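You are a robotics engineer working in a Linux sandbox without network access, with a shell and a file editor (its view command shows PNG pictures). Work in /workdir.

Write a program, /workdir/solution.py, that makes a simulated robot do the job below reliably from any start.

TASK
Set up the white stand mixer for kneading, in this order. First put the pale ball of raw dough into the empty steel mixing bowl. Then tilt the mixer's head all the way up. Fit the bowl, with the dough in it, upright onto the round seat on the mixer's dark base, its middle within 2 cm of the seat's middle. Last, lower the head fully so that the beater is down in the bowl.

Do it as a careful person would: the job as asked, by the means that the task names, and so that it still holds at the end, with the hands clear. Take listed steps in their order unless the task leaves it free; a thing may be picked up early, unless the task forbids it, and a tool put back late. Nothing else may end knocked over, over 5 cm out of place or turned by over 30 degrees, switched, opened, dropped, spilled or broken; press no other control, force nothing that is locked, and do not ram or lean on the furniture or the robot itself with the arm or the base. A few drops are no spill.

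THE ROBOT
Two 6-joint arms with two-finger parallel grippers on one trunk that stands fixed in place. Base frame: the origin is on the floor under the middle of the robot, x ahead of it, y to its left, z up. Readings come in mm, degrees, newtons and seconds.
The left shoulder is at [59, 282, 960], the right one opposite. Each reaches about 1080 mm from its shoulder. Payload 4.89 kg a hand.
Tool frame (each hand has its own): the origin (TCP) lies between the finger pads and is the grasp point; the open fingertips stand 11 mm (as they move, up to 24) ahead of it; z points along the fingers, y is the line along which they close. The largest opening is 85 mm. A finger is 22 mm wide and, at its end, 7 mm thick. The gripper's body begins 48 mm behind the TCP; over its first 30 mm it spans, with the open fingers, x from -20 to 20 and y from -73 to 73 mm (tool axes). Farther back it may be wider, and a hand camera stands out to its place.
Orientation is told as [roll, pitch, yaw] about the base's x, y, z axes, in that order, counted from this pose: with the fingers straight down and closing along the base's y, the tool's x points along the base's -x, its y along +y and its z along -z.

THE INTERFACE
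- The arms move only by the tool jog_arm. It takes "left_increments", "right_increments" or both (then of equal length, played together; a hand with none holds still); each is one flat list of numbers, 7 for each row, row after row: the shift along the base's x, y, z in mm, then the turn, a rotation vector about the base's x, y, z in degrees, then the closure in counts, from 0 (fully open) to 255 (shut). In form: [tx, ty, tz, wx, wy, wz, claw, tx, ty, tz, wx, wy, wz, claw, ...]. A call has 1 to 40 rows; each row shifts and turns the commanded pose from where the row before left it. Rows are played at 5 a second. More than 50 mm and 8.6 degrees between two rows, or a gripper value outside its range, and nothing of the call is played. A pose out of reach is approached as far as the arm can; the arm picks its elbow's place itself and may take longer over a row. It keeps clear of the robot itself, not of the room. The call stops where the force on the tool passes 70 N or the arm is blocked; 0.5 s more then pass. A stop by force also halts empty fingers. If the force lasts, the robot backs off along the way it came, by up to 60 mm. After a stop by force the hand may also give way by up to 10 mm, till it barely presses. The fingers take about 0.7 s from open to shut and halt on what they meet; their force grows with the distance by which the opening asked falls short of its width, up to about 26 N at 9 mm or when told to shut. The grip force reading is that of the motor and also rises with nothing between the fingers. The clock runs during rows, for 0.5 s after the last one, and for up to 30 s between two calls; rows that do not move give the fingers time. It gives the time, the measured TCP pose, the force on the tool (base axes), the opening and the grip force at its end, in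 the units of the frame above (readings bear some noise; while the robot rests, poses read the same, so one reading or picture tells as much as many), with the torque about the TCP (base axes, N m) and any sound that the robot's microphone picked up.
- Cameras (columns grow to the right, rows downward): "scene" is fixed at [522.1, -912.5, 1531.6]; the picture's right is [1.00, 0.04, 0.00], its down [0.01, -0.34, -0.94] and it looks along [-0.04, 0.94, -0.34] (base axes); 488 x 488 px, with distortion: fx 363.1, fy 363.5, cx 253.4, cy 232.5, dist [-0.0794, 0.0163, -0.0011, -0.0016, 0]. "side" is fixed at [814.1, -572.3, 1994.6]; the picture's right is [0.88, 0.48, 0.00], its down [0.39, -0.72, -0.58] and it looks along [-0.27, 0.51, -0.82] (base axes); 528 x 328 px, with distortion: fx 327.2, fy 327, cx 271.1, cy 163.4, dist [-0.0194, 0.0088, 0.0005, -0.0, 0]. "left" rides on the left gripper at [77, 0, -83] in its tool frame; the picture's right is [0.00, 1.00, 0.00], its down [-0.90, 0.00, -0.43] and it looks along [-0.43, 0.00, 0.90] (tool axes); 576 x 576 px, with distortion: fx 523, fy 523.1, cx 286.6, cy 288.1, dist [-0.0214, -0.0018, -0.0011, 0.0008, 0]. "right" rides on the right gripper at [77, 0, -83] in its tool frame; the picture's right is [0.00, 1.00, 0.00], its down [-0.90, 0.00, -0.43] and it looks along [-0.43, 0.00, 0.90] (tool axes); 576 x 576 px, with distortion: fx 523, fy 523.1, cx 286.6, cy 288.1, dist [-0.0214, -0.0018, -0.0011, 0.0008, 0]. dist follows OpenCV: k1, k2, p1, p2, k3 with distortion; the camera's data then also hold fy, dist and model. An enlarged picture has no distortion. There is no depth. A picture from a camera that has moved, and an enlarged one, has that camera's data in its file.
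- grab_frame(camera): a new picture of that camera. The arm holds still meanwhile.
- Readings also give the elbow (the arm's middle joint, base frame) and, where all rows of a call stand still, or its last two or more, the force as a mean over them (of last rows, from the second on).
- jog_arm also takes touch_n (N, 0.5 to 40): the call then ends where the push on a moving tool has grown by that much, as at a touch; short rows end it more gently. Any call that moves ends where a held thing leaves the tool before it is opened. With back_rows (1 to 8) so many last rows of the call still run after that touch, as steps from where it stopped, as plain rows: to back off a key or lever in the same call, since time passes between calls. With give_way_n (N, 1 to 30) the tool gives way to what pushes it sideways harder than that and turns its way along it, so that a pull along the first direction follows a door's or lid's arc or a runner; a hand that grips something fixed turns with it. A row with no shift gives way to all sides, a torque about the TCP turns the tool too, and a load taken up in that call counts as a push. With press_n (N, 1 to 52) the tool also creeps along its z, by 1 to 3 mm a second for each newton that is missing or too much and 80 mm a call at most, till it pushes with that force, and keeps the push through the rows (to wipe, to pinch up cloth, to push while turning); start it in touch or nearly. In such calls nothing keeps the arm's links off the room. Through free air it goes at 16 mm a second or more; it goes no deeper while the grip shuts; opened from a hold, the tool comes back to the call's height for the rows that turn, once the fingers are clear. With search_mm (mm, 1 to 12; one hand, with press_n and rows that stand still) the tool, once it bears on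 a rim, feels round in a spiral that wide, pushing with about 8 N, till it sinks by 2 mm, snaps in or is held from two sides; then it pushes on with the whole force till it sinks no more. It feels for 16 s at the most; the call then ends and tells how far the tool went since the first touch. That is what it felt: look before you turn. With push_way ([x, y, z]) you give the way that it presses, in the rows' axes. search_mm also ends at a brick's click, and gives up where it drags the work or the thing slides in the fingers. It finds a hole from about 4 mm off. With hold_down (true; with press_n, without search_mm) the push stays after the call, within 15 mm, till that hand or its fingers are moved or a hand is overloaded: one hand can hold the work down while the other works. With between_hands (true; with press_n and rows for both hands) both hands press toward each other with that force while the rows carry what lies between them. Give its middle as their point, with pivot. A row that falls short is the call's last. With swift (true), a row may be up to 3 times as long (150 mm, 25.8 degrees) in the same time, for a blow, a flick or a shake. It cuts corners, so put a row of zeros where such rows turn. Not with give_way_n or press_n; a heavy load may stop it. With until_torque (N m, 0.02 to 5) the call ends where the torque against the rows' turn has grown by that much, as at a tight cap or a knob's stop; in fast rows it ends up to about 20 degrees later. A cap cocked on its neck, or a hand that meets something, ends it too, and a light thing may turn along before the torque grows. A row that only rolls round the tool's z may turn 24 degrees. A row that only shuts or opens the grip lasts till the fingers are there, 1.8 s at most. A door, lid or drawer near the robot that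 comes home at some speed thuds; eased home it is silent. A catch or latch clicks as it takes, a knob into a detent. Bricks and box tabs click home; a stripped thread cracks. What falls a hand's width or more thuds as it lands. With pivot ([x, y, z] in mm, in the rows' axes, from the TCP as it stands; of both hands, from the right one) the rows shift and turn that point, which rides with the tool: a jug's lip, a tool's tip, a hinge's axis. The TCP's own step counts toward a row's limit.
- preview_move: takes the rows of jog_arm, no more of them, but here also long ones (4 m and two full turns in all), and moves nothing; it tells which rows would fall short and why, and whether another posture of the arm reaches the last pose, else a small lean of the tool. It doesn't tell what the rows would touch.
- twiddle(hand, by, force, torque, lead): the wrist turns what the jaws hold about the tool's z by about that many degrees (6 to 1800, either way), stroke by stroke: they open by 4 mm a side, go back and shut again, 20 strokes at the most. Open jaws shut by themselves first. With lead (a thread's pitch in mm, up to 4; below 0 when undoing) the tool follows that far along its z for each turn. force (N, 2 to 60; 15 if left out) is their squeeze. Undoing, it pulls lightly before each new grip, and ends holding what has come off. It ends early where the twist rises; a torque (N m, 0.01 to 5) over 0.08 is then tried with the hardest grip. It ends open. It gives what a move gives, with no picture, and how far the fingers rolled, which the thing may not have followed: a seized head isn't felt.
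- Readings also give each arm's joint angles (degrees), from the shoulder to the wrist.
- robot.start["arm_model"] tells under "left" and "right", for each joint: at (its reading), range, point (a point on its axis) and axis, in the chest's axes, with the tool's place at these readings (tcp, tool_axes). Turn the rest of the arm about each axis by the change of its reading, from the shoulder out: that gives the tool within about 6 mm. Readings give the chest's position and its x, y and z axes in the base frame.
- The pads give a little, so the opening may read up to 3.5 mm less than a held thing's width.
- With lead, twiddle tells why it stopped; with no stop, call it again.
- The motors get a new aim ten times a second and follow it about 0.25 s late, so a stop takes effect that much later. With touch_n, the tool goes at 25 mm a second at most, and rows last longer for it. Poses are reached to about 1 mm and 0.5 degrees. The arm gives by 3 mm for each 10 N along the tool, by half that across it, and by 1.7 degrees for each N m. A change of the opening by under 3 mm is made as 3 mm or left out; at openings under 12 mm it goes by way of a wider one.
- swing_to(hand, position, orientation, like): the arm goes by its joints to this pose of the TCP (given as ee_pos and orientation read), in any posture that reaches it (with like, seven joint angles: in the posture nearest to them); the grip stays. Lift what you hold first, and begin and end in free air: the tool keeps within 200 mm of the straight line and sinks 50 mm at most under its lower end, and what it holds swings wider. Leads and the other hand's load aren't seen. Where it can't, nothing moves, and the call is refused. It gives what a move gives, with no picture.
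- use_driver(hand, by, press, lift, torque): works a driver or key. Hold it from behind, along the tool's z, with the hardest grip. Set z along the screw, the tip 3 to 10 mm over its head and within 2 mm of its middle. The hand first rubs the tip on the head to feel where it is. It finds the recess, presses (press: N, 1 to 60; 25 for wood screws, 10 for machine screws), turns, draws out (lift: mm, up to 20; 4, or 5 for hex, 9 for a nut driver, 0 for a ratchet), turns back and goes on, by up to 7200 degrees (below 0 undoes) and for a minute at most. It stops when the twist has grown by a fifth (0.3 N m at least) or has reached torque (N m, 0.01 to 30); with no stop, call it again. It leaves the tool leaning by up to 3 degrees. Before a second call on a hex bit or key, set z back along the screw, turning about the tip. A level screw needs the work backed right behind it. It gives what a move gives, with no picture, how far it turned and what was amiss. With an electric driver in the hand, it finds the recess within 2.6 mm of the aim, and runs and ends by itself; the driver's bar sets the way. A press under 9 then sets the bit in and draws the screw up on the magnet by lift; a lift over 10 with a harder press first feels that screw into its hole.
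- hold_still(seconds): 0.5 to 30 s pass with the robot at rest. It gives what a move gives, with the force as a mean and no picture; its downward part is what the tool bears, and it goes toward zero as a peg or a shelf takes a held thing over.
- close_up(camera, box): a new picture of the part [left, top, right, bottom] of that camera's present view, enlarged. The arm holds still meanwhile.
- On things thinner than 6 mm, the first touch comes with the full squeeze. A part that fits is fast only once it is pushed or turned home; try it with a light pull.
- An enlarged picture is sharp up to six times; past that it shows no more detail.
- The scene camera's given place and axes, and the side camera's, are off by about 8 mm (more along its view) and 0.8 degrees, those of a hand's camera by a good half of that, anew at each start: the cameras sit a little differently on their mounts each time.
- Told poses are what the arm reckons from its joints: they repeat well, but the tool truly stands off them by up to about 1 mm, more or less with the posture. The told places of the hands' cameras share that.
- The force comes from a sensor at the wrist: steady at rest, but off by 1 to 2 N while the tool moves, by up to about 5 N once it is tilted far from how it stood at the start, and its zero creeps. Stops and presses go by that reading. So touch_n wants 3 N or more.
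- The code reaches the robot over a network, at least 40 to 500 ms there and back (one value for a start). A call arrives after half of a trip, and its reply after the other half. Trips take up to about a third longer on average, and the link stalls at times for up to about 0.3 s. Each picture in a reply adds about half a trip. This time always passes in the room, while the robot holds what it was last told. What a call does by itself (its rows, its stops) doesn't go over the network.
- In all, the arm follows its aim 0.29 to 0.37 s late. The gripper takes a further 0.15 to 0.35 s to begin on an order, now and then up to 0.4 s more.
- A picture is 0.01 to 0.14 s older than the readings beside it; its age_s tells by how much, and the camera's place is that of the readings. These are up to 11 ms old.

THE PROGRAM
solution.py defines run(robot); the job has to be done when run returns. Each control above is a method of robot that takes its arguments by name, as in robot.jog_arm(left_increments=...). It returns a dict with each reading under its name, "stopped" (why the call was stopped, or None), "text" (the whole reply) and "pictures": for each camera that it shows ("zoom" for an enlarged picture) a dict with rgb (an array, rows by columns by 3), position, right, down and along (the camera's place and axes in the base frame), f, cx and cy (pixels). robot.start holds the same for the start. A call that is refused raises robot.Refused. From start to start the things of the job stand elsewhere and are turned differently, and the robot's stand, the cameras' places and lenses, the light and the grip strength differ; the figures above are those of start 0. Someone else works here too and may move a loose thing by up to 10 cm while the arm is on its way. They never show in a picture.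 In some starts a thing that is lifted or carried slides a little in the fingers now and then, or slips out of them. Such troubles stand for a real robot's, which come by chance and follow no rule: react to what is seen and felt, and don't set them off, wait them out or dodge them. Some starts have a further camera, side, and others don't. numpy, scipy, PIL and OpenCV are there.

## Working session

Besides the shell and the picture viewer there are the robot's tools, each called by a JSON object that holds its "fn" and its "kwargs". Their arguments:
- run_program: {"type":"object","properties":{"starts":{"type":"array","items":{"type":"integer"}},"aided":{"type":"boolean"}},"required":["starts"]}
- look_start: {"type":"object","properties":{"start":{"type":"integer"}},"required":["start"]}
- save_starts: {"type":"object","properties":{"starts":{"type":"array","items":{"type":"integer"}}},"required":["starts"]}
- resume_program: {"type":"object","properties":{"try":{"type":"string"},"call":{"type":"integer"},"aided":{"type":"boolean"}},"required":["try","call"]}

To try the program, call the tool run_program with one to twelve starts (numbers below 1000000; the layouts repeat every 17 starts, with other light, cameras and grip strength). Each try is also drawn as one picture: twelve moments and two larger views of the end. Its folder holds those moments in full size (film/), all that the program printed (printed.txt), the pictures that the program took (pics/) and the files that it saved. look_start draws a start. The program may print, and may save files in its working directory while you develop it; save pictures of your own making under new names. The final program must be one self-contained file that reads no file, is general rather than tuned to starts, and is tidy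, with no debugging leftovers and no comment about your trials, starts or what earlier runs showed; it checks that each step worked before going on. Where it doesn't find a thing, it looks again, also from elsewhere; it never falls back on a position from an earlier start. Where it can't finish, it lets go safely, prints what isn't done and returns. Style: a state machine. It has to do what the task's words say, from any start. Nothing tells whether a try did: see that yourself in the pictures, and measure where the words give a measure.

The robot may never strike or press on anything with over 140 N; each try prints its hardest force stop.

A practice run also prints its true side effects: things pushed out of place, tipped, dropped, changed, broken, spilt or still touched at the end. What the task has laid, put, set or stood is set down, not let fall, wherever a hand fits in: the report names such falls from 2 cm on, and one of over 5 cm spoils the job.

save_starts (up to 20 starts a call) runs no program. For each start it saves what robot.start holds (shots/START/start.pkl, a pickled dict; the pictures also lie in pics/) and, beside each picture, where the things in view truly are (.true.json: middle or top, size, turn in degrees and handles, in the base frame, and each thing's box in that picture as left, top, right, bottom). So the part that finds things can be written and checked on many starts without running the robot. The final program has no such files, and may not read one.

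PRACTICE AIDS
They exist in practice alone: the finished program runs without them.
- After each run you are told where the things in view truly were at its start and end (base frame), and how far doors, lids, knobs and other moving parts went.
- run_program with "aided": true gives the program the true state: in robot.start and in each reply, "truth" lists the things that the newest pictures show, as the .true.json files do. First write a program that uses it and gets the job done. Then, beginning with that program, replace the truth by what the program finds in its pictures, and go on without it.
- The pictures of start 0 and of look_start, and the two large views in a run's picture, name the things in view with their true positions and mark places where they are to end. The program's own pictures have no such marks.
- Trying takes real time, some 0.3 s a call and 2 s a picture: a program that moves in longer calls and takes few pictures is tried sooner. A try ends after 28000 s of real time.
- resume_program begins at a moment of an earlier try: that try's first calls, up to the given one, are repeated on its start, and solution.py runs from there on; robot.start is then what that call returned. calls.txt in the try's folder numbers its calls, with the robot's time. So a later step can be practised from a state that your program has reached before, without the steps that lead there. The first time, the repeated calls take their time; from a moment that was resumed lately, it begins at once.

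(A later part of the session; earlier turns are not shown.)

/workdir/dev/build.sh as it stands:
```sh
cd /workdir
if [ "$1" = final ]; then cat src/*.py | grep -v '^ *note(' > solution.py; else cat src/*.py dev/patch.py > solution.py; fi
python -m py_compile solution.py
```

{"fn": "run_program", "kwargs": {"starts": [1003,2012,3030,4049]}}

```text
start 1003: the program ran to its end; ended at 343 s after 220 calls; force stops 0; side effects: none; picture: runs/015_start1003/film.png
truly, at the start (base frame, mm): ball of dough middle [680.0, -350.0, 929.0]; mixer bowl top [616.0, 219.0, 916.0], turned 0.0 degrees; stand mixer head middle [715.0, -105.0, 1196.0], turned to -0.0 degrees (shut 0.0, open 50.0); mixer bowl middle [634.0, 219.0, 985.0], turned 0.0 degrees; stand mixer middle [704.0, -106.0, 1022.0], turned -88.0 degrees; stand mixer beater middle [634.0, -109.0, 1041.0], turned to 0.0 degrees (shut 0.0, open 180.0); stand mixer speed dial middle [792.0, -175.0, 1198.0], turned to 0.0 degrees (shut 0.0, open 120.0); kettle switch middle [721.0, 433.0, 948.0], turned to 0.0 degrees (shut 0.0, open 14.0); kettle lid middle [819.0, 485.0, 1125.0], turned to -0.0 degrees (shut 0.0, open 82.0); kettle middle [818.0, 457.0, 1024.0], turned -90.0 degrees
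truly, at the end (base frame, mm): ball of dough middle [648.0, -127.0, 986.0]; mixer bowl top [640.0, -109.0, 957.0], turned -64.0 degrees; stand mixer head middle [715.0, -105.0, 1196.0], turned to 0.3 degrees (shut 0.0, open 50.0); mixer bowl middle [648.0, -125.0, 1026.0], turned -64.0 degrees; stand mixer middle [704.0, -106.0, 1022.0], turned -88.0 degrees
truly, parts that move: stand mixer head turns from 0 (shut) to 50 (open) degrees: -0 at the start, -0 to 50 on the way, 0.3 at the end; stand mixer beater turns from 0 (shut) to 180 (open) degrees: 0 at the start, -28.3 to 0.1 on the way, -28.3 at the end; stand mixer speed dial turns from 0 (shut) to 120 (open) degrees: 0 at the start, 0 to 0 on the way, 0 at the end; kettle switch turns from 0 (shut) to 14 (open) degrees: 0 at the start, 0 to 0 on the way, 0 at the end; kettle lid turns from 0 (shut) to 82 (open) degrees: -0 at the start, -0 to -0 on the way, -0 at the end; top oven counter drawer slides from 0 (shut) to 475 (open) mm: 0 at the start, 0 to 0 on the way, 0 at the end; second oven counter drawer slides from 0 (shut) to 475 (open) mm: 0 at the start, 0 to 0 on the way, 0 at the end
Done: the dough is in the bowl, the bowl on its seat and the head down.

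start 2012: the program ran to its end; ended at 342 s after 212 calls; force stops 0; side effects: none; picture: runs/015_start2012/film.png
truly, at the start (base frame, mm): ball of dough middle [680.0, -350.0, 929.0]; mixer bowl top [642.0, 235.0, 916.0], turned 0.0 degrees; stand mixer head middle [901.0, -71.0, 1196.0], turned to -0.0 degrees (shut 0.0, open 50.0); mixer bowl middle [660.0, 235.0, 985.0], turned 0.0 degrees; stand mixer middle [891.0, -67.0, 1022.0], turned -111.0 degrees; kettle switch middle [721.0, 433.0, 948.0], turned to 0.0 degrees (shut 0.0, open 14.0); kettle lid middle [819.0, 485.0, 1125.0], turned to -0.0 degrees (shut 0.0, open 82.0); kettle middle [818.0, 457.0, 1024.0], turned -90.0 degrees; stand mixer beater middle [826.0, -42.0, 1041.0], turned to -0.0 degrees (shut 0.0, open 180.0); stand mixer speed dial middle [944.0, -166.0, 1198.0], turned to 0.0 degrees (shut 0.0, open 120.0)
truly, at the end (base frame, mm): ball of dough middle [832.0, -23.0, 985.0]; mixer bowl top [826.0, -40.0, 957.0], turned 44.0 degrees; stand mixer head middle [901.0, -71.0, 1196.0], turned to 0.3 degrees (shut 0.0, open 50.0); mixer bowl middle [839.0, -27.0, 1026.0], turned 44.0 degrees; stand mixer middle [891.0, -67.0, 1022.0], turned -111.0 degrees; kettle lid middle [819.0, 485.0, 1125.0], turned to -0.0 degrees (shut 0.0, open 82.0)
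truly, parts that move: stand mixer head turns from 0 (shut) to 50 (open) degrees: -0 at the start, -0 to 50 on the way, 0.3 at the end; kettle switch turns from 0 (shut) to 14 (open) degrees: 0 at the start, 0 to 0 on the way, 0 at the end; kettle lid turns from 0 (shut) to 82 (open) degrees: -0 at the start, -0 to -0 on the way, -0 at the end; stand mixer beater turns from 0 (shut) to 180 (open) degrees: -0 at the start, -0 to 74.6 on the way, 74.6 at the end; stand mixer speed dial turns from 0 (shut) to 120 (open) degrees: 0 at the start, 0 to 0 on the way, 0 at the end; top oven counter drawer slides from 0 (shut) to 475 (open) mm: 0 at the start, 0 to 0 on the way, 0 at the end; second oven counter drawer slides from 0 (shut) to 475 (open) mm: 0 at the start, 0 to 0 on the way, 0 at the end
Done: the dough is in the bowl, the bowl on its seat and the head down.

start 3030: the program ran to its end; ended at 473 s after 288 calls; force stops 0; side effects: none; picture: runs/015_start3030/film.png
truly, at the start (base frame, mm): ball of dough middle [680.0, -350.0, 929.0]; mixer bowl top [670.0, 195.0, 916.0], turned 0.0 degrees; stand mixer head middle [736.0, -95.0, 1196.0], turned to -0.0 degrees (shut 0.0, open 50.0); mixer bowl middle [688.0, 195.0, 985.0], turned 0.0 degrees; stand mixer middle [726.0, -92.0, 1022.0], turned -105.0 degrees; stand mixer speed dial middle [789.0, -185.0, 1198.0], turned to 0.0 degrees (shut 0.0, open 120.0); stand mixer beater middle [659.0, -74.0, 1041.0], turned to 0.0 degrees (shut 0.0, open 180.0); kettle switch middle [721.0, 433.0, 948.0], turned to 0.0 degrees (shut 0.0, open 14.0); kettle lid middle [819.0, 485.0, 1125.0], turned to -0.0 degrees (shut 0.0, open 82.0); kettle middle [818.0, 457.0, 1024.0], turned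 -90.0 degrees
truly, at the end (base frame, mm): ball of dough middle [674.0, -60.0, 984.0]; stand mixer head middle [737.0, -95.0, 1197.0], turned to 0.7 degrees (shut 0.0, open 50.0); mixer bowl middle [669.0, -57.0, 1026.0], turned 49.0 degrees; stand mixer middle [726.0, -92.0, 1022.0], turned -105.0 degrees
truly, parts that move: stand mixer head turns from 0 (shut) to 50 (open) degrees: -0 at the start, -0 to 50 on the way, 0.7 at the end; stand mixer speed dial turns from 0 (shut) to 120 (open) degrees: 0 at the start, 0 to 0 on the way, 0 at the end; stand mixer beater turns from 0 (shut) to 180 (open) degrees: 0 at the start, -12.8 to 0.1 on the way, -7.7 at the end; kettle switch turns from 0 (shut) to 14 (open) degrees: 0 at the start, 0 to 0 on the way, 0 at the end; kettle lid turns from 0 (shut) to 82 (open) degrees: -0 at the start, -0 to -0 on the way, -0 at the end; top oven counter drawer slides from 0 (shut) to 475 (open) mm: 0 at the start, 0 to 0 on the way, 0 at the end; second oven counter drawer slides from 0 (shut) to 475 (open) mm: 0 at the start, 0 to 0 on the way, 0 at the end
make_room: the bowl has been moved
Done: the dough is in the bowl, the bowl on its seat and the head down.

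start 4049: the program ran to its end; ended at 440 s after 210 calls; force stops 0; side effects: none; picture: runs/015_start4049/film.png
truly, at the start (base frame, mm): ball of dough middle [680.0, -400.0, 929.0]; mixer bowl top [758.0, 143.0, 916.0], turned 0.0 degrees; stand mixer head middle [940.0, -190.0, 1196.0], turned to -0.0 degrees (shut 0.0, open 50.0); mixer bowl middle [776.0, 143.0, 985.0], turned 0.0 degrees; stand mixer middle [939.0, -179.0, 1022.0], turned -175.0 degrees; kettle lid middle [819.0, 435.0, 1125.0], turned to -0.0 degrees (shut 0.0, open 82.0); stand mixer speed dial middle [875.0, -271.0, 1198.0], turned to 0.0 degrees (shut 0.0, open 120.0); kettle switch middle [721.0, 383.0, 948.0], turned to 0.0 degrees (shut 0.0, open 14.0); kettle middle [818.0, 407.0, 1024.0], turned -90.0 degrees
truly, at the end (base frame, mm): ball of dough middle [951.0, -109.0, 985.0]; mixer bowl top [930.0, -108.0, 957.0], turned 3.0 degrees; stand mixer head middle [940.0, -190.0, 1197.0], turned to 0.6 degrees (shut 0.0, open 50.0); mixer bowl middle [949.0, -107.0, 1026.0], turned 3.0 degrees; stand mixer middle [939.0, -179.0, 1022.0], turned -175.0 degrees; stand mixer speed dial middle [875.0, -271.0, 1199.0], turned to 0.0 degrees (shut 0.0, open 120.0); kettle lid middle [819.0, 435.0, 1125.0], turned to -0.0 degrees (shut 0.0, open 82.0)
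truly, parts that move: stand mixer head turns from 0 (shut) to 50 (open) degrees: -0 at the start, -0 to 50 on the way, 0.6 at the end; kettle lid turns from 0 (shut) to 82 (open) degrees: -0 at the start, -0 to -0 on the way, -0 at the end; stand mixer speed dial turns from 0 (shut) to 120 (open) degrees: 0 at the start, 0 to 0 on the way, 0 at the end; kettle switch turns from 0 (shut) to 14 (open) degrees: 0 at the start, 0 to 0 on the way, 0 at the end; stand mixer beater turns from 0 (shut) to 180 (open) degrees: 0 at the start, -22.9 to 7.4 on the way, 7.3 at the end; top oven counter drawer slides from 0 (shut) to 475 (open) mm: 0 at the start, 0 to 0 on the way, 0 at the end; second oven counter drawer slides from 0 (shut) to 475 (open) mm: 0 at the start, 0 to 0 on the way, 0 at the end
Done: the dough is in the bowl, the bowl on its seat and the head down.
```

View /workdir/runs/015_start3030/film.png

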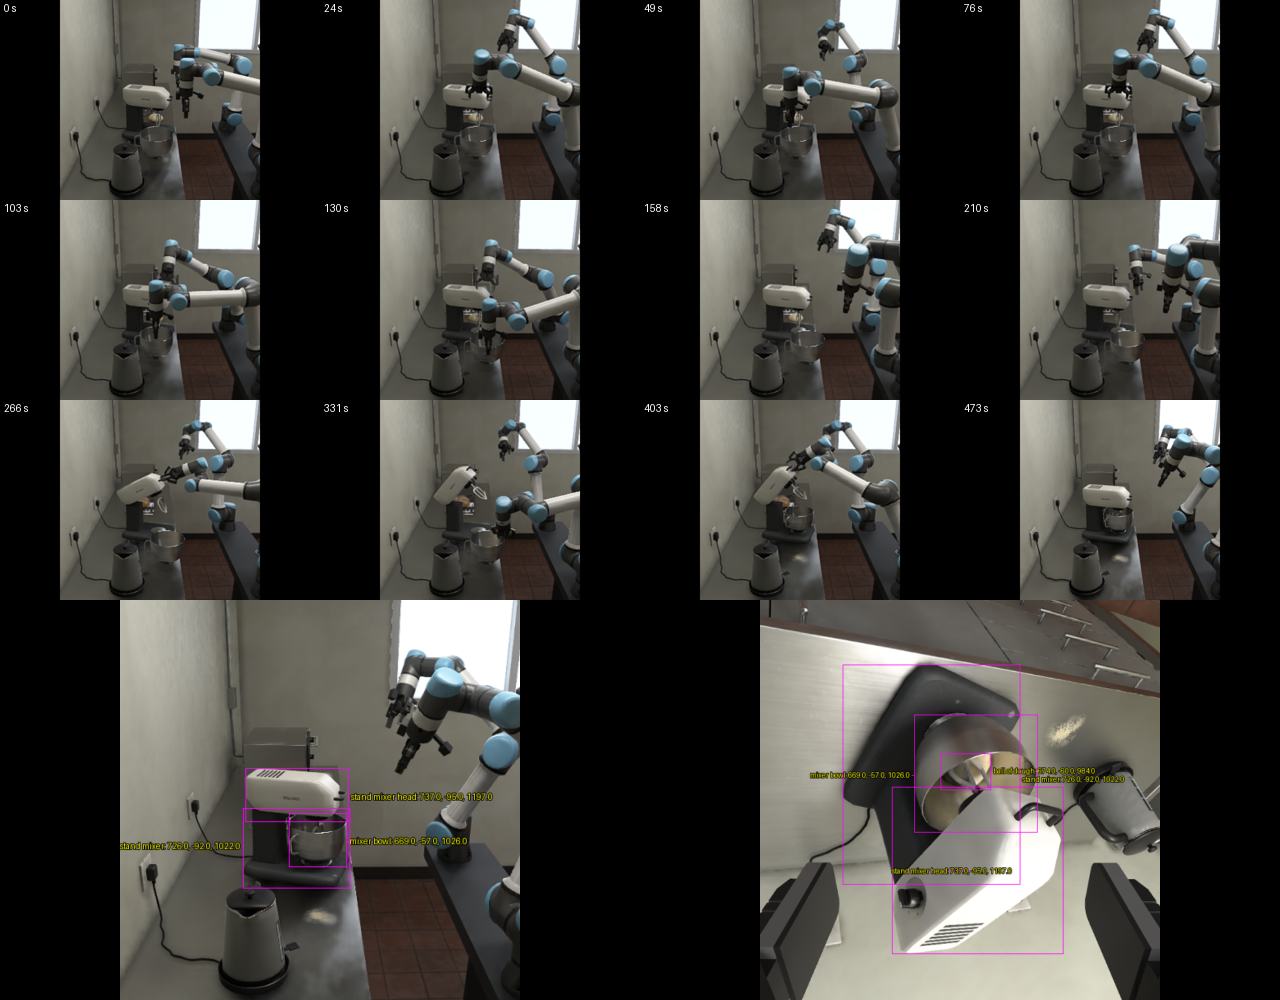

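```bash
cd /workdir; for s in 70 74; do echo == $s; grep -v '^  tilt' runs/014_start$s/log.txt | cut -c1-190 | tail -42 | head -34; done; ls runs/014_start70 runs/014_start70/film | head -80 | tr '\n' ' '
```

```text
== 70
dough down [685.2 161.1 974. ] [ 0.6 -0.4 -0.1]
   moved ball of dough [682.0, 163.0, 1120.0] [688.0, 164.0, 952.0] None None shot 12
settled err m[ 2.4 -2.4 -0.  -0.1] b[0.6 0.9 0.  0. ] 
ear 0.0 True yellow 12.1
STATE raise_head 144.9
settled err m[ 1.1  0.7  0.1 -0.1] b[0.6 0.9 0.  0. ] 
BarGrip(hand='right', flip=1, skew=65, pitch_down=10, pitch_up=0)
check mixer [ 0.8 -3.  -0.2  0.3]
settled err m[ 0.9 -0.4  0.2 -0.1] b[0.6 0.9 0.  0. ] 
STATE seat_bowl 253.1
settled err m[ 0.9 -0.4  0.2 -0.1] b[0.5 0.5 0.  0. ] 
ear 0.0 True yellow 12.2
RimGrip(hand='right', flip=-1, around=165, lean=-30) [ 913.3 -128.4  951.     0. ]
check mixer [ 1.  -1.4 -0.2  0.2]
follow bowl err m[ 0.9 -0.4  0.2 -0.1] b[ 1.9 -0.7  0.   0. ] [ 1.4 -1.2  0. ]
bowl weight 9.8 7.5 22.5 [0.24, 0.99, 0.06]
STOP INJECTED carry_bowl [ 748.8  -16.6 1107. ]
TROUBLE the right hand stopped on its way: the held thing left the tool 308.2
STATE survey 313.7
   moved ball of dough [688.0, 164.0, 952.0] [766.0, 13.0, 962.0] None None shot 24
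   moved mixer bowl [696.0, 161.0, 985.0] [745.0, 16.0, 989.0] 122.0 44 shot 24
TROUBLE the bowl is not seen 357.5
STATE survey 357.5
TROUBLE the bowl is not seen 405.1
STATE survey 405.1
settled err m[ 0.8 -0.4  0.2  0.1] b[ -36.8  116.2   -4.  -131.1] 
survey err m[ 0.8 -0.4  0.2  0.1] b[-36.8 116.2  -4.  -77.1] None True
STATE seat_bowl 432.9
TROUBLE the bowl is not seen 457.6
STATE survey 457.6
PREVIEW right hand would fall short: row 13, 14 (row 13: the arm would meet the other arm; short by 5.0 mm and 0.0 degrees; no clear posture reaches the last pose from here; it does with the
PREVIEW right hand would fall short: row 13, 14 (row 13: the arm would meet the other arm; short by 5.0 mm and 0.0 degrees; no clear posture reaches the last pose from here; it does with the
PREVIEW right hand would fall short: row 13, 14 (row 13: the arm would meet the other arm; short by 5.0 mm and 0.0 degrees; no clear posture reaches the last pose from here; it does with the
MISS 3.5 [ 434.5 -356.  1487.8] [ 433.7 -354.7 1484.7] [ 0.3 -0.1  0.1] [-14.7, 6.9, 0.0, 21.8, 30.3, 84.5, -64.3] 
== 74
follow bowl err m[ 0.3 -0.8  0.   0.1] b[-1.3 -1.2  0.   0.5] [-1.9  0.4  0. ]
bowl weight 9.5 5.6 35.0 [0.26, 1.09, 0.14]
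STOP INJECTED carry_bowl [ 635.3  -12.9 1103.7]
TROUBLE the right hand stopped on its way: the held thing left the tool 301.5
STATE survey 307.2
   moved ball of dough [658.0, 240.0, 952.0] [660.0, 78.0, 956.0] None None shot 24
   moved mixer bowl [661.0, 236.0, 985.0] [647.0, 59.0, 981.0] -144.0 43 shot 24
settled err m[ 0.8 -0.1 -0.   0.3] b[ 56.5  29.9   4.  138.1] 
survey err m[ 0.8 -0.1 -0.   0.3] b[  56.5   29.9    4.  -104.9] dough [  3.8   1.3 -27. ] 111x127 c0.49 r0.08 True True
STATE seat_bowl 333.2
TROUBLE the bowl is not seen 358.0
STATE survey 358.0
settled err m[ 0.8 -0.1 -0.   0.3] b[  60.6   49.     4.  -104.9] 
survey err m[ 0.8 -0.1 -0.   0.3] b[  60.6   49.     4.  -104.9] dough [  4.6   4.2 -27. ] 116x122 c0.48 r0.08 True True
STATE seat_bowl 403.0
TROUBLE the bowl is not seen 430.5
STATE survey 430.5
PREVIEW right hand would fall short: row 13, 14 (row 13: the arm would meet the other arm; short by 20.0 mm and 1.0 degrees; no clear posture reaches the last pose from here; it does with th
PREVIEW right hand would fall short: row 13, 14 (row 13: the arm would meet the other arm; short by 20.0 mm and 1.0 degrees; no clear posture reaches the last pose from here; it does with th
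PREVIEW right hand would fall short: row 13, 14 (row 13: the arm would meet the other arm; short by 20.0 mm and 1.0 degrees; no clear posture reaches the last pose from here; it does with th
settled err m[ 0.6 -0.2 -0.   0.3] b[  57.4   30.3    4.  -104.9] 
survey err m[ 0.6 -0.2 -0.   0.3] b[  57.4   30.3    4.  -104.9] dough [  3.8   5.8 -27. ] 115x129 c0.54 r0.08 True True
STATE seat_bowl 476.7
TROUBLE the bowl is not seen 503.4
STATE survey 503.4
settled err m[ 0.7 -0.2 -0.   0.3] b[  56.4   29.8    4.  -104.9] 
survey err m[ 0.7 -0.2 -0.   0.3] b[  56.4   29.8    4.  -104.9] dough [  4.2   0.4 -27. ] 110x128 c0.52 r0.08 True True
STATE seat_bowl 548.2
TROUBLE the bowl is not seen 575.9
STATE survey 575.9
MISS 3.5 [ 506.4  480.6 1462.3] [ 507.2  481.3 1459. ] [ 0.4 -0.6 -0.8] [-31.8, 2.3, 0.0, 38.7, 50.2, 78.1, -55.5] 
settled err m[ 0.7 -0.2 -0.1  0.3] b[  57.2   29.5    4.  -104.9] 
survey err m[ 0.7 -0.2 -0.1  0.3] b[  57.2   29.5    4.  -104.9] dough [  3.4   0.9 -27. ] 110x128 c0.50 r0.08 True True
STATE seat_bowl 623.6
runs/014_start70: calls.txt film film.png log.txt pics printed.txt solution.py v01.pkl v02.pkl v03.pkl v04.pkl v05.pkl v06.pkl v07.pkl v08.pkl v09.pkl v10.pkl v11.pkl v12.pkl v13.pkl v14.pkl v15.pkl v16.pkl v17.pkl v18.pkl v19.pkl v20.pkl v21.pkl v22.pkl v23.pkl v24.pkl v25.pkl v26.pkl v27.pkl v28.pkl v29.pkl v30.pkl v31.pkl v32.pkl v33.pkl v34.pkl v35.pkl v36.pkl v37.pkl v38.pkl v39.pkl v40.pkl v41.pkl v42.pkl v43.pkl v44.pkl v45.pkl v46.pkl v47.pkl v48.pkl v49.pkl v50.pkl v51.pkl v52.pkl v53.pkl v54.pkl v55.pkl v56.pkl v57.pkl v58.pkl v59.pkl v60.pkl v61.pkl v62.pkl v63.pkl v64.pkl v65.pkl v66.pkl v67.pkl v68.pkl v69.pkl v70.pkl v71.pkl v72.pkl 
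```

```bash
cd /workdir; for d in runs/01[023]_*; do echo -n "$(basename $d): "; grep -E 'moved mixer bowl|set down|bowl weight' $d/log.txt | sed -e 's/ \+/ /g' | awk '/weight/{printf "w%s g%s ",$3,$4} /moved/{printf "tilt%s ",$(NF-2)} /set down/{printf "sd%s/%s | ",$3,$NF}'; echo; done; sed -n 1,200p runs/013_start51/calls.txt | awk 'NR%25==0' | cut -c1-150; sh dev/build.sh
```

```text
010_start18: w10.1 g6.4 tilt4 sd5/6.0 | tilt0 
010_start21: tilt0 w5.8 g2.9 tilt1 sd2/2.9 | tilt0 w10.2 g7.7 tilt4 sd4/6.1 | tilt0 w9.7 g6.1 tilt2 sd3/4.8 | tilt0 
012_start36: w10.4 g7.5 tilt6 sd9/6.5 | tilt0 
012_start42: w10.0 g9.6 tilt8 sd7/5.5 | tilt0 
012_start44: w11.3 g6.0 tilt2 sd4/5.6 | tilt0 w9.7 g8.0 tilt4 sd7/6.8 | tilt0 
012_start46: w11.0 g5.9 tilt2 sd4/5.6 | tilt0 
012_start48: w6.1 g5.3 tilt2 sd2/5.3 | tilt0 w10.4 g6.4 tilt2 sd5/5.5 | tilt0 
012_start50: w5.5 g3.2 tilt1 sd1/2.9 | tilt0 w7.3 g5.2 tilt1 sd2/5.2 | tilt0 w9.8 g6.8 tilt4 sd6/5.6 | tilt0 
013_start51: w10.0 g7.6 tilt4 sd7/5.6 | tilt0 tilt0 
013_start54: w10.4 g6.6 tilt1 sd4/6.2 | tilt0 
013_start56: w10.4 g7.2 tilt6 sd5/6.0 | tilt0 
013_start57: w10.1 g6.8 tilt4 sd6/6.0 | tilt0 
013_start58: w9.7 g8.0 tilt5 sd6/5.5 | tilt0 
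013_start60: w10.2 g6.8 tilt3 sd3/5.7 | tilt0 
013_start62: w9.7 g8.1 tilt6 sd6/5.9 | tilt0 
013_start64: w9.8 g6.4 tilt4 sd5/5.9 | tilt0 
013_start66: w9.5 g7.2 tilt4 sd6/5.8 | tilt0 
013_start67: w6.4 g2.9 tilt1 sd2/2.9 | tilt0 w10.2 g8.3 tilt3 sd7/7.5 | tilt0 
25 42.5 s jog_arm
50 96.1 s preview_move
75 140.7 s jog_arm
100 175.5 s jog_arm
125 219.8 s jog_arm
150 272.8 s jog_arm
175 313.9 s jog_arm
200 346.4 s jog_arm
```

{"fn": "run_program", "kwargs": {"starts": [5001,5002,5003,5004,5005,5006,5007,5008,5009,5010,5011,5012], "aided": true}}

```text
start 5001: the program ran to its end; ended at 413 s after 216 calls; force stops 0; side effects: none; picture: runs/016_start5001/film.png
truly, at the start (base frame, mm): ball of dough middle [680.0, -400.0, 929.0]; mixer bowl top [758.0, 143.0, 916.0], turned 0.0 degrees; stand mixer head middle [940.0, -190.0, 1196.0], turned to -0.0 degrees (shut 0.0, open 50.0); mixer bowl middle [776.0, 143.0, 985.0], turned 0.0 degrees; stand mixer middle [939.0, -179.0, 1022.0], turned -175.0 degrees; kettle lid middle [819.0, 435.0, 1125.0], turned to -0.0 degrees (shut 0.0, open 82.0); stand mixer speed dial middle [875.0, -271.0, 1198.0], turned to 0.0 degrees (shut 0.0, open 120.0); kettle switch middle [721.0, 383.0, 948.0], turned to 0.0 degrees (shut 0.0, open 14.0); kettle middle [818.0, 407.0, 1024.0], turned -90.0 degrees
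truly, at the end (base frame, mm): ball of dough middle [947.0, -104.0, 984.0]; mixer bowl top [931.0, -107.0, 957.0], turned 1.0 degrees; stand mixer head middle [940.0, -190.0, 1197.0], turned to 0.6 degrees (shut 0.0, open 50.0); mixer bowl middle [950.0, -107.0, 1026.0], turned 1.0 degrees; stand mixer middle [939.0, -179.0, 1022.0], turned -175.0 degrees; stand mixer speed dial middle [875.0, -271.0, 1199.0], turned to 0.0 degrees (shut 0.0, open 120.0); kettle lid middle [819.0, 435.0, 1125.0], turned to -0.0 degrees (shut 0.0, open 82.0)
truly, parts that move: stand mixer head turns from 0 (shut) to 50 (open) degrees: -0 at the start, -0 to 50 on the way, 0.6 at the end; kettle lid turns from 0 (shut) to 82 (open) degrees: -0 at the start, -0 to -0 on the way, -0 at the end; stand mixer speed dial turns from 0 (shut) to 120 (open) degrees: 0 at the start, 0 to 0 on the way, 0 at the end; kettle switch turns from 0 (shut) to 14 (open) degrees: 0 at the start, 0 to 0 on the way, 0 at the end; stand mixer beater turns from 0 (shut) to 180 (open) degrees: 0 at the start, -17 to 4.8 on the way, 4.8 at the end; top oven counter drawer slides from 0 (shut) to 475 (open) mm: 0 at the start, 0 to 0 on the way, 0 at the end; second oven counter drawer slides from 0 (shut) to 475 (open) mm: 0 at the start, 0 to 0 on the way, 0 at the end
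Done: the dough is in the bowl, the bowl on its seat and the head down.

start 5002: the program ran to its end; ended at 625 s after 327 calls; force stops 0; side effects: none; picture: runs/016_start5002/film.png
truly, at the start (base frame, mm): ball of dough middle [680.0, -350.0, 929.0]; mixer bowl top [670.0, 195.0, 916.0], turned 0.0 degrees; stand mixer head middle [736.0, -95.0, 1196.0], turned to -0.0 degrees (shut 0.0, open 50.0); mixer bowl middle [688.0, 195.0, 985.0], turned 0.0 degrees; stand mixer middle [726.0, -92.0, 1022.0], turned -105.0 degrees; stand mixer speed dial middle [789.0, -185.0, 1198.0], turned to 0.0 degrees (shut 0.0, open 120.0); stand mixer beater middle [659.0, -74.0, 1041.0], turned to 0.0 degrees (shut 0.0, open 180.0); kettle switch middle [721.0, 433.0, 948.0], turned to 0.0 degrees (shut 0.0, open 14.0); kettle lid middle [819.0, 485.0, 1125.0], turned to -0.0 degrees (shut 0.0, open 82.0); kettle middle [818.0, 457.0, 1024.0], turned -90.0 degrees
truly, at the end (base frame, mm): ball of dough middle [686.0, -78.0, 991.0]; mixer bowl top [668.0, -78.0, 957.0], turned 11.0 degrees; stand mixer head middle [737.0, -95.0, 1196.0], turned to 0.0 degrees (shut 0.0, open 50.0); mixer bowl middle [686.0, -74.0, 1026.0], turned 11.0 degrees; stand mixer middle [726.0, -92.0, 1022.0], turned -105.0 degrees
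truly, parts that move: stand mixer head turns from 0 (shut) to 50 (open) degrees: -0 at the start, -0 to 50 on the way, 0 at the end; stand mixer speed dial turns from 0 (shut) to 120 (open) degrees: 0 at the start, 0 to 0 on the way, 0 at the end; stand mixer beater turns from 0 (shut) to 180 (open) degrees: 0 at the start, -41.5 to 0 on the way, -24.5 at the end; kettle switch turns from 0 (shut) to 14 (open) degrees: 0 at the start, 0 to 0 on the way, 0 at the end; kettle lid turns from 0 (shut) to 82 (open) degrees: -0 at the start, -0 to -0 on the way, -0 at the end; top oven counter drawer slides from 0 (shut) to 475 (open) mm: 0 at the start, 0 to 0 on the way, 0 at the end; second oven counter drawer slides from 0 (shut) to 475 (open) mm: 0 at the start, 0 to 0 on the way, 0 at the end
put_dough: there is no way to carry the dough to the bowl
put_dough: the bowl has been moved out of reach
Done: the dough is in the bowl, the bowl on its seat and the head down.

start 5003: the program ran to its end; ended at 352 s after 218 calls; force stops 0; side effects: none; picture: runs/016_start5003/film.png
truly, at the start (base frame, mm): ball of dough middle [680.0, -450.0, 929.0]; mixer bowl top [631.0, 76.0, 916.0], turned 0.0 degrees; stand mixer head middle [916.0, -128.0, 1196.0], turned to -0.0 degrees (shut 0.0, open 50.0); mixer bowl middle [649.0, 76.0, 985.0], turned 0.0 degrees; stand mixer middle [916.0, -117.0, 1022.0], turned 178.0 degrees; stand mixer speed dial middle [840.0, -199.0, 1198.0], turned to 0.0 degrees (shut 0.0, open 120.0); kettle lid middle [819.0, 385.0, 1125.0], turned to -0.0 degrees (shut 0.0, open 82.0); kettle switch middle [721.0, 333.0, 948.0], turned to 0.0 degrees (shut 0.0, open 14.0); kettle middle [818.0, 357.0, 1024.0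], turned -90.0 degrees; kettle base middle [818.0, 388.0, 921.0], turned -90.0 degrees
truly, at the end (base frame, mm): ball of dough middle [933.0, -55.0, 984.0]; mixer bowl top [921.0, -52.0, 957.0], turned 2.0 degrees; stand mixer head middle [916.0, -128.0, 1197.0], turned to 0.7 degrees (shut 0.0, open 50.0); mixer bowl middle [939.0, -52.0, 1026.0], turned 2.0 degrees; stand mixer middle [916.0, -117.0, 1022.0], turned 178.0 degrees; stand mixer speed dial middle [840.0, -199.0, 1199.0], turned to 0.0 degrees (shut 0.0, open 120.0); kettle lid middle [819.0, 385.0, 1125.0], turned to -0.0 degrees (shut 0.0, open 82.0)
truly, parts that move: stand mixer head turns from 0 (shut) to 50 (open) degrees: -0 at the start, -0 to 50 on the way, 0.7 at the end; stand mixer speed dial turns from 0 (shut) to 120 (open) degrees: 0 at the start, 0 to 0 on the way, 0 at the end; kettle lid turns from 0 (shut) to 82 (open) degrees: -0 at the start, -0 to -0 on the way, -0 at the end; kettle switch turns from 0 (shut) to 14 (open) degrees: 0 at the start, 0 to 0 on the way, 0 at the end; stand mixer beater turns from 0 (shut) to 180 (open) degrees: 0 at the start, -12.1 to 2.4 on the way, 2.3 at the end; top oven counter drawer slides from 0 (shut) to 475 (open) mm: 0 at the start, 0 to 0 on the way, 0 at the end; second oven counter drawer slides from 0 (shut) to 475 (open) mm: 0 at the start, 0 to 0 on the way, 0 at the end
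Done: the dough is in the bowl, the bowl on its seat and the head down.

start 5004: the program ran to its end; ended at 348 s after 211 calls; force stops 0; side effects: none; picture: runs/016_start5004/film.png
truly, at the start (base frame, mm): ball of dough middle [680.0, -350.0, 929.0]; mixer bowl top [642.0, 235.0, 916.0], turned 0.0 degrees; stand mixer head middle [901.0, -71.0, 1196.0], turned to -0.0 degrees (shut 0.0, open 50.0); mixer bowl middle [660.0, 235.0, 985.0], turned 0.0 degrees; stand mixer middle [891.0, -67.0, 1022.0], turned -111.0 degrees; kettle switch middle [721.0, 433.0, 948.0], turned to 0.0 degrees (shut 0.0, open 14.0); kettle lid middle [819.0, 485.0, 1125.0], turned to -0.0 degrees (shut 0.0, open 82.0); kettle middle [818.0, 457.0, 1024.0], turned -90.0 degrees; stand mixer beater middle [826.0, -42.0, 1041.0], turned to -0.0 degrees (shut 0.0, open 180.0); stand mixer speed dial middle [944.0, -166.0, 1198.0], turned to 0.0 degrees (shut 0.0, open 120.0)
truly, at the end (base frame, mm): ball of dough middle [826.0, -17.0, 986.0]; mixer bowl top [825.0, -38.0, 957.0], turned 47.0 degrees; stand mixer head middle [901.0, -71.0, 1196.0], turned to 0.2 degrees (shut 0.0, open 50.0); mixer bowl middle [837.0, -25.0, 1026.0], turned 47.0 degrees; stand mixer middle [891.0, -67.0, 1022.0], turned -111.0 degrees; kettle lid middle [819.0, 485.0, 1125.0], turned to -0.0 degrees (shut 0.0, open 82.0)
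truly, parts that move: stand mixer head turns from 0 (shut) to 50 (open) degrees: -0 at the start, -0 to 50 on the way, 0.2 at the end; kettle switch turns from 0 (shut) to 14 (open) degrees: 0 at the start, 0 to 0 on the way, 0 at the end; kettle lid turns from 0 (shut) to 82 (open) degrees: -0 at the start, -0 to -0 on the way, -0 at the end; stand mixer beater turns from 0 (shut) to 180 (open) degrees: -0 at the start, -0 to 81.1 on the way, 81.1 at the end; stand mixer speed dial turns from 0 (shut) to 120 (open) degrees: 0 at the start, 0 to 0 on the way, 0 at the end; top oven counter drawer slides from 0 (shut) to 475 (open) mm: 0 at the start, 0 to 0 on the way, 0 at the end; second oven counter drawer slides from 0 (shut) to 475 (open) mm: 0 at the start, 0 to 0 on the way, 0 at the end
Done: the dough is in the bowl, the bowl on its seat and the head down.

start 5005: the program ran to its end; ended at 386 s after 216 calls; force stops 0; side effects: none; picture: runs/016_start5005/film.png
truly, at the start (base frame, mm): ball of dough middle [730.0, -350.0, 929.0]; mixer bowl top [697.0, 235.0, 916.0], turned 0.0 degrees; stand mixer head middle [826.0, -73.0, 1196.0], turned to -0.0 degrees (shut 0.0, open 50.0); mixer bowl middle [715.0, 235.0, 985.0], turned 0.0 degrees; stand mixer middle [815.0, -75.0, 1022.0], turned -78.0 degrees; stand mixer beater middle [747.0, -89.0, 1041.0], turned to 0.0 degrees (shut 0.0, open 180.0); kettle switch middle [771.0, 433.0, 948.0], turned to 0.0 degrees (shut 0.0, open 14.0); kettle lid middle [869.0, 485.0, 1125.0], turned to -0.0 degrees (shut 0.0, open 82.0); stand mixer speed dial middle [913.0, -129.0, 1198.0], turned to 0.0 degrees (shut 0.0, open 120.0)
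truly, at the end (base frame, mm): ball of dough middle [764.0, -96.0, 986.0]; mixer bowl top [742.0, -92.0, 957.0], turned -42.0 degrees; stand mixer head middle [826.0, -73.0, 1196.0], turned to 0.3 degrees (shut 0.0, open 50.0); mixer bowl middle [755.0, -104.0, 1026.0], turned -42.0 degrees; stand mixer middle [815.0, -75.0, 1022.0], turned -78.0 degrees
truly, parts that move: stand mixer head turns from 0 (shut) to 50 (open) degrees: -0 at the start, -0 to 50 on the way, 0.3 at the end; stand mixer beater turns from 0 (shut) to 180 (open) degrees: 0 at the start, -46.5 to 0.1 on the way, -42.6 at the end; kettle switch turns from 0 (shut) to 14 (open) degrees: 0 at the start, 0 to 0 on the way, 0 at the end; kettle lid turns from 0 (shut) to 82 (open) degrees: -0 at the start, -0 to -0 on the way, -0 at the end; stand mixer speed dial turns from 0 (shut) to 120 (open) degrees: 0 at the start, 0 to 0 on the way, 0 at the end; top oven counter drawer slides from 0 (shut) to 475 (open) mm: 0 at the start, 0 to 0 on the way, 0 at the end; second oven counter drawer slides from 0 (shut) to 475 (open) mm: 0 at the start, 0 to 0 on the way, 0 at the end
Done: the dough is in the bowl, the bowl on its seat and the head down.

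start 5006: the program ran to its end; ended at 360 s after 212 calls; force stops 0; side effects: none; picture: runs/016_start5006/film.png
truly, at the start (base frame, mm): ball of dough middle [680.0, -350.0, 929.0]; mixer bowl top [626.0, 204.0, 916.0], turned 0.0 degrees; stand mixer head middle [960.0, 9.0, 1196.0], turned to -0.0 degrees (shut 0.0, open 50.0); mixer bowl middle [644.0, 204.0, 985.0], turned 0.0 degrees; stand mixer middle [958.0, 20.0, 1022.0], turned -172.0 degrees; kettle switch middle [721.0, 433.0, 948.0], turned to 0.0 degrees (shut 0.0, open 14.0); kettle lid middle [819.0, 485.0, 1125.0], turned to -0.0 degrees (shut 0.0, open 82.0); kettle middle [818.0, 457.0, 1024.0], turned -90.0 degrees; stand mixer speed dial middle [898.0, -74.0, 1198.0], turned to 0.0 degrees (shut 0.0, open 120.0)
truly, at the end (base frame, mm): ball of dough middle [946.0, 86.0, 981.0]; mixer bowl top [941.0, 86.0, 957.0], turned -6.0 degrees; stand mixer head middle [960.0, 9.0, 1197.0], turned to 0.7 degrees (shut 0.0, open 50.0); mixer bowl middle [959.0, 84.0, 1026.0], turned -6.0 degrees; stand mixer middle [958.0, 20.0, 1022.0], turned -172.0 degrees; kettle lid middle [819.0, 485.0, 1125.0], turned to -0.0 degrees (shut 0.0, open 82.0); stand mixer speed dial middle [898.0, -75.0, 1199.0], turned to 0.0 degrees (shut 0.0, open 120.0); kettle middle [818.0, 457.0, 1024.0], turned -90.0 degrees
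truly, parts that move: stand mixer head turns from 0 (shut) to 50 (open) degrees: -0 at the start, -0 to 50 on the way, 0.7 at the end; kettle switch turns from 0 (shut) to 14 (open) degrees: 0 at the start, 0 to 0 on the way, 0 at the end; kettle lid turns from 0 (shut) to 82 (open) degrees: -0 at the start, -0 to -0 on the way, -0 at the end; stand mixer speed dial turns from 0 (shut) to 120 (open) degrees: 0 at the start, 0 to 0 on the way, 0 at the end; stand mixer beater turns from 0 (shut) to 180 (open) degrees: 0 at the start, 0 to 4.8 on the way, 4.8 at the end; top oven counter drawer slides from 0 (shut) to 475 (open) mm: 0 at the start, 0 to 0 on the way, 0 at the end; second oven counter drawer slides from 0 (shut) to 475 (open) mm: 0 at the start, 0 to 0 on the way, 0 at the end
Done: the dough is in the bowl, the bowl on its seat and the head down.

start 5007: the program ran to its end; ended at 343 s after 217 calls; force stops 0; side effects: none; picture: runs/016_start5007/film.png
truly, at the start (base frame, mm): ball of dough middle [680.0, -450.0, 929.0]; stand mixer head middle [827.0, -206.0, 1196.0], turned to -0.0 degrees (shut 0.0, open 50.0); mixer bowl middle [761.0, 125.0, 985.0], turned 0.0 degrees; stand mixer middle [817.0, -201.0, 1022.0], turned -116.0 degrees; kettle lid middle [819.0, 385.0, 1125.0], turned to -0.0 degrees (shut 0.0, open 82.0); kettle switch middle [721.0, 333.0, 948.0], turned to 0.0 degrees (shut 0.0, open 14.0); kettle middle [818.0, 357.0, 1024.0], turned -90.0 degrees; kettle base middle [818.0, 388.0, 921.0], turned -90.0 degrees
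truly, at the end (base frame, mm): ball of dough middle [776.0, -159.0, 988.0]; mixer bowl top [750.0, -164.0, 957.0], turned 34.0 degrees; stand mixer head middle [827.0, -206.0, 1196.0], turned to 0.1 degrees (shut 0.0, open 50.0); mixer bowl middle [765.0, -154.0, 1026.0], turned 34.0 degrees; stand mixer middle [817.0, -201.0, 1022.0], turned -116.0 degrees
truly, parts that move: stand mixer head turns from 0 (shut) to 50 (open) degrees: -0 at the start, -0 to 50 on the way, 0.1 at the end; kettle lid turns from 0 (shut) to 82 (open) degrees: -0 at the start, -0 to -0 on the way, -0 at the end; kettle switch turns from 0 (shut) to 14 (open) degrees: 0 at the start, 0 to 0 on the way, 0 at the end; stand mixer speed dial turns from 0 (shut) to 120 (open) degrees: 0 at the start, 0 to 0 on the way, 0 at the end; stand mixer beater turns from 0 (shut) to 180 (open) degrees: 0 at the start, 0 to 69.1 on the way, 65 at the end; top oven counter drawer slides from 0 (shut) to 475 (open) mm: 0 at the start, 0 to 0 on the way, 0 at the end; second oven counter drawer slides from 0 (shut) to 475 (open) mm: 0 at the start, 0 to 0 on the way, 0 at the end
Done: the dough is in the bowl, the bowl on its seat and the head down.

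start 5008: the program ran to its end; ended at 434 s after 245 calls; force stops 0; side effects: none; picture: runs/016_start5008/film.png
truly, at the start (base frame, mm): ball of dough middle [680.0, -400.0, 929.0]; mixer bowl top [626.0, 170.0, 916.0], turned 0.0 degrees; stand mixer head middle [948.0, -111.0, 1196.0], turned to -0.0 degrees (shut 0.0, open 50.0); mixer bowl middle [644.0, 170.0, 985.0], turned 0.0 degrees; stand mixer middle [937.0, -112.0, 1022.0], turned -87.0 degrees; kettle lid middle [819.0, 435.0, 1125.0], turned to -0.0 degrees (shut 0.0, open 82.0); kettle switch middle [721.0, 383.0, 948.0], turned to 0.0 degrees (shut 0.0, open 14.0); kettle middle [818.0, 407.0, 1024.0], turned -90.0 degrees
truly, at the end (base frame, mm): ball of dough middle [849.0, -123.0, 984.0]; mixer bowl top [835.0, -117.0, 957.0], turned -68.0 degrees; stand mixer head middle [920.0, -117.0, 1197.0], turned to 0.6 degrees (shut 0.0, open 50.0); mixer bowl middle [842.0, -134.0, 1026.0], turned -68.0 degrees; stand mixer middle [908.0, -117.0, 1022.0], turned -90.0 degrees; kettle lid middle [819.0, 435.0, 1125.0], turned to -0.0 degrees (shut 0.0, open 82.0)
truly, parts that move: stand mixer head turns from 0 (shut) to 50 (open) degrees: -0 at the start, -0 to 50 on the way, 0.6 at the end; kettle lid turns from 0 (shut) to 82 (open) degrees: -0 at the start, -0 to -0 on the way, -0 at the end; kettle switch turns from 0 (shut) to 14 (open) degrees: 0 at the start, 0 to 0 on the way, 0 at the end; stand mixer beater turns from 0 (shut) to 180 (open) degrees: 0 at the start, 0 to 33.1 on the way, 14.6 at the end; stand mixer speed dial turns from 0 (shut) to 120 (open) degrees: 0 at the start, 0 to 0 on the way, 0 at the end; top oven counter drawer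 slides from 0 (shut) to 475 (open) mm: 0 at the start, 0 to 0 on the way, 0 at the end; second oven counter drawer slides from 0 (shut) to 475 (open) mm: 0 at the start, 0 to 0 on the way, 0 at the end
Done: the dough is in the bowl, the bowl on its seat and the head down.

start 5009: the program ran to its end; ended at 346 s after 212 calls; force stops 0; side effects: none; picture: runs/016_start5009/film.png
truly, at the start (base frame, mm): ball of dough middle [680.0, -350.0, 929.0]; mixer bowl top [661.0, 234.0, 916.0], turned 0.0 degrees; stand mixer head middle [751.0, -57.0, 1196.0], turned to -0.0 degrees (shut 0.0, open 50.0); mixer bowl middle [679.0, 234.0, 985.0], turned 0.0 degrees; stand mixer middle [741.0, -60.0, 1022.0], turned -75.0 degrees; stand mixer beater middle [674.0, -79.0, 1041.0], turned to 0.0 degrees (shut 0.0, open 180.0); stand mixer speed dial middle [842.0, -108.0, 1198.0], turned to 0.0 degrees (shut 0.0, open 120.0); kettle switch middle [721.0, 433.0, 948.0], turned to 0.0 degrees (shut 0.0, open 14.0); kettle lid middle [819.0, 485.0, 1125.0], turned to -0.0 degrees (shut 0.0, open 82.0); kettle middle [818.0, 457.0, 1024.0], turned -90.0 degrees
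truly, at the end (base frame, mm): ball of dough middle [689.0, -98.0, 988.0]; stand mixer head middle [751.0, -57.0, 1196.0], turned to 0.1 degrees (shut 0.0, open 50.0); mixer bowl middle [681.0, -100.0, 1026.0], turned -52.0 degrees; stand mixer middle [741.0, -60.0, 1022.0], turned -75.0 degrees
truly, parts that move: stand mixer head turns from 0 (shut) to 50 (open) degrees: -0 at the start, -0 to 50 on the way, 0.1 at the end; stand mixer beater turns from 0 (shut) to 180 (open) degrees: 0 at the start, -68.9 to 0.1 on the way, -68.9 at the end; stand mixer speed dial turns from 0 (shut) to 120 (open) degrees: 0 at the start, 0 to 0 on the way, 0 at the end; kettle switch turns from 0 (shut) to 14 (open) degrees: 0 at the start, 0 to 0 on the way, 0 at the end; kettle lid turns from 0 (shut) to 82 (open) degrees: -0 at the start, -0 to -0 on the way, -0 at the end; top oven counter drawer slides from 0 (shut) to 475 (open) mm: 0 at the start, 0 to 0 on the way, 0 at the end; second oven counter drawer slides from 0 (shut) to 475 (open) mm: 0 at the start, 0 to 0 on the way, 0 at the end
Done: the dough is in the bowl, the bowl on its seat and the head down.

start 5010: the program ran to its end; ended at 402 s after 207 calls; force stops 0; side effects: none; picture: runs/016_start5010/film.png
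truly, at the start (base frame, mm): ball of dough middle [730.0, -400.0, 929.0]; stand mixer head middle [993.0, -97.0, 1196.0], turned to -0.0 degrees (shut 0.0, open 50.0); mixer bowl middle [747.0, 161.0, 985.0], turned 0.0 degrees; stand mixer middle [982.0, -97.0, 1022.0], turned -93.0 degrees; kettle switch middle [771.0, 383.0, 948.0], turned to 0.0 degrees (shut 0.0, open 14.0); kettle lid middle [869.0, 435.0, 1125.0], turned to -0.0 degrees (shut 0.0, open 82.0); kettle middle [868.0, 407.0, 1024.0], turned -90.0 degrees
truly, at the end (base frame, mm): ball of dough middle [906.0, -102.0, 986.0]; mixer bowl top [886.0, -92.0, 957.0], turned -61.0 degrees; stand mixer head middle [969.0, -92.0, 1196.0], turned to 0.3 degrees (shut 0.0, open 50.0); mixer bowl middle [895.0, -108.0, 1026.0], turned -61.0 degrees; stand mixer middle [958.0, -93.0, 1022.0], turned -90.0 degrees; kettle lid middle [869.0, 435.0, 1125.0], turned to -0.0 degrees (shut 0.0, open 82.0)
truly, parts that move: stand mixer head turns from 0 (shut) to 50 (open) degrees: -0 at the start, -0 to 50 on the way, 0.3 at the end; kettle switch turns from 0 (shut) to 14 (open) degrees: 0 at the start, 0 to 0 on the way, 0 at the end; kettle lid turns from 0 (shut) to 82 (open) degrees: -0 at the start, -0 to -0 on the way, -0 at the end; stand mixer beater turns from 0 (shut) to 180 (open) degrees: 0 at the start, 0 to 23.4 on the way, 12.1 at the end; stand mixer speed dial turns from 0 (shut) to 120 (open) degrees: 0 at the start, 0 to 0 on the way, 0 at the end; top oven counter drawer slides from 0 (shut) to 475 (open) mm: 0 at the start, 0 to 0 on the way, 0 at the end; second oven counter drawer slides from 0 (shut) to 475 (open) mm: 0 at the start, 0 to 0 on the way, 0 at the end
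Done: the dough is in the bowl, the bowl on its seat and the head down.

start 5011: the program ran to its end; ended at 358 s after 216 calls; force stops 0; side effects: none; picture: runs/016_start5011/film.png
truly, at the start (base frame, mm): ball of dough middle [680.0, -450.0, 929.0]; stand mixer head middle [925.0, -266.0, 1196.0], turned to -0.0 degrees (shut 0.0, open 50.0); mixer bowl middle [722.0, 111.0, 985.0], turned 0.0 degrees; stand mixer middle [923.0, -277.0, 1022.0], turned -11.0 degrees; kettle lid middle [819.0, 385.0, 1125.0], turned to -0.0 degrees (shut 0.0, open 82.0); kettle switch middle [721.0, 333.0, 948.0], turned to 0.0 degrees (shut 0.0, open 14.0); kettle middle [818.0, 357.0, 1024.0], turned -90.0 degrees; kettle base middle [818.0, 388.0, 921.0], turned -90.0 degrees
truly, at the end (base frame, mm): ball of dough middle [917.0, -331.0, 984.0]; mixer bowl top [910.0, -348.0, 957.0], turned -15.0 degrees; stand mixer head middle [925.0, -266.0, 1196.0], turned to 0.3 degrees (shut 0.0, open 50.0); mixer bowl middle [927.0, -353.0, 1026.0], turned -15.0 degrees; stand mixer middle [923.0, -277.0, 1022.0], turned -11.0 degrees
truly, parts that move: stand mixer head turns from 0 (shut) to 50 (open) degrees: -0 at the start, -0 to 50 on the way, 0.3 at the end; kettle lid turns from 0 (shut) to 82 (open) degrees: -0 at the start, -0 to -0 on the way, -0 at the end; kettle switch turns from 0 (shut) to 14 (open) degrees: 0 at the start, 0 to 0 on the way, 0 at the end; stand mixer beater turns from 0 (shut) to 180 (open) degrees: 0 at the start, -49.4 to 0.1 on the way, -49.4 at the end; top oven counter drawer slides from 0 (shut) to 475 (open) mm: 0 at the start, 0 to 0 on the way, 0 at the end; second oven counter drawer slides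 from 0 (shut) to 475 (open) mm: 0 at the start, 0 to 0 on the way, 0 at the end
Done: the dough is in the bowl, the bowl on its seat and the head down.

start 5012: the program ran to its end; ended at 296 s after 156 calls; force stops 0; side effects: none; picture: runs/016_start5012/film.png
truly, at the start (base frame, mm): ball of dough middle [680.0, -350.0, 929.0]; mixer bowl top [633.0, 223.0, 916.0], turned 0.0 degrees; stand mixer head middle [694.0, -62.0, 1196.0], turned to -0.0 degrees (shut 0.0, open 50.0); mixer bowl middle [651.0, 223.0, 985.0], turned 0.0 degrees; stand mixer middle [683.0, -62.0, 1022.0], turned -90.0 degrees; stand mixer speed dial middle [768.0, -134.0, 1198.0], turned to 0.0 degrees (shut 0.0, open 120.0); stand mixer beater middle [613.0, -62.0, 1041.0], turned to 0.0 degrees (shut 0.0, open 180.0); kettle switch middle [721.0, 433.0, 948.0], turned to 0.0 degrees (shut 0.0, open 14.0); kettle lid middle [819.0, 485.0, 1125.0], turned to -0.0 degrees (shut 0.0, open 82.0); kettle middle [818.0, 457.0, 1024.0], turned -90.0 degrees
truly, at the end (base frame, mm): ball of dough middle [680.0, -350.0, 929.0]; mixer bowl top [633.0, 223.0, 916.0], turned 0.0 degrees; stand mixer head middle [694.0, -62.0, 1196.0], turned to -0.0 degrees (shut 0.0, open 50.0); mixer bowl middle [651.0, 223.0, 985.0], turned 0.0 degrees; stand mixer middle [683.0, -62.0, 1022.0], turned -90.0 degrees; stand mixer beater middle [613.0, -62.0, 1041.0], turned to 0.0 degrees (shut 0.0, open 180.0); kettle lid middle [819.0, 485.0, 1125.0], turned to -0.0 degrees (shut 0.0, open 82.0); stand mixer speed dial middle [768.0, -134.0, 1198.0], turned to 0.0 degrees (shut 0.0, open 120.0); kettle switch middle [721.0, 433.0, 948.0], turned to 0.0 degrees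 (shut 0.0, open 14.0); kettle middle [818.0, 457.0, 1024.0], turned -90.0 degrees
truly, parts that move: stand mixer head turns from 0 (shut) to 50 (open) degrees: -0 at the start, -0 to -0 on the way, -0 at the end; stand mixer speed dial turns from 0 (shut) to 120 (open) degrees: 0 at the start, 0 to 0 on the way, 0 at the end; stand mixer beater turns from 0 (shut) to 180 (open) degrees: 0 at the start, 0 to 0 on the way, 0 at the end; kettle switch turns from 0 (shut) to 14 (open) degrees: 0 at the start, 0 to 0 on the way, 0 at the end; kettle lid turns from 0 (shut) to 82 (open) degrees: -0 at the start, -0 to -0 on the way, -0 at the end
make_room: there is no way to bring the dough into the bowl
make_room: there is no way to bring the dough into the bowl
make_room: there is no way to bring the dough into the bowl
make_room: there is no way to bring the dough into the bowl
make_room: there is no way to bring the dough into the bowl
make_room: there is no way to bring the dough into the bowl
make_room: there is no way to bring the dough into the bowl
make_room: there is no way to bring the dough into the bowl
Not done: put_dough, raise_head, seat_bowl, lower_head
```

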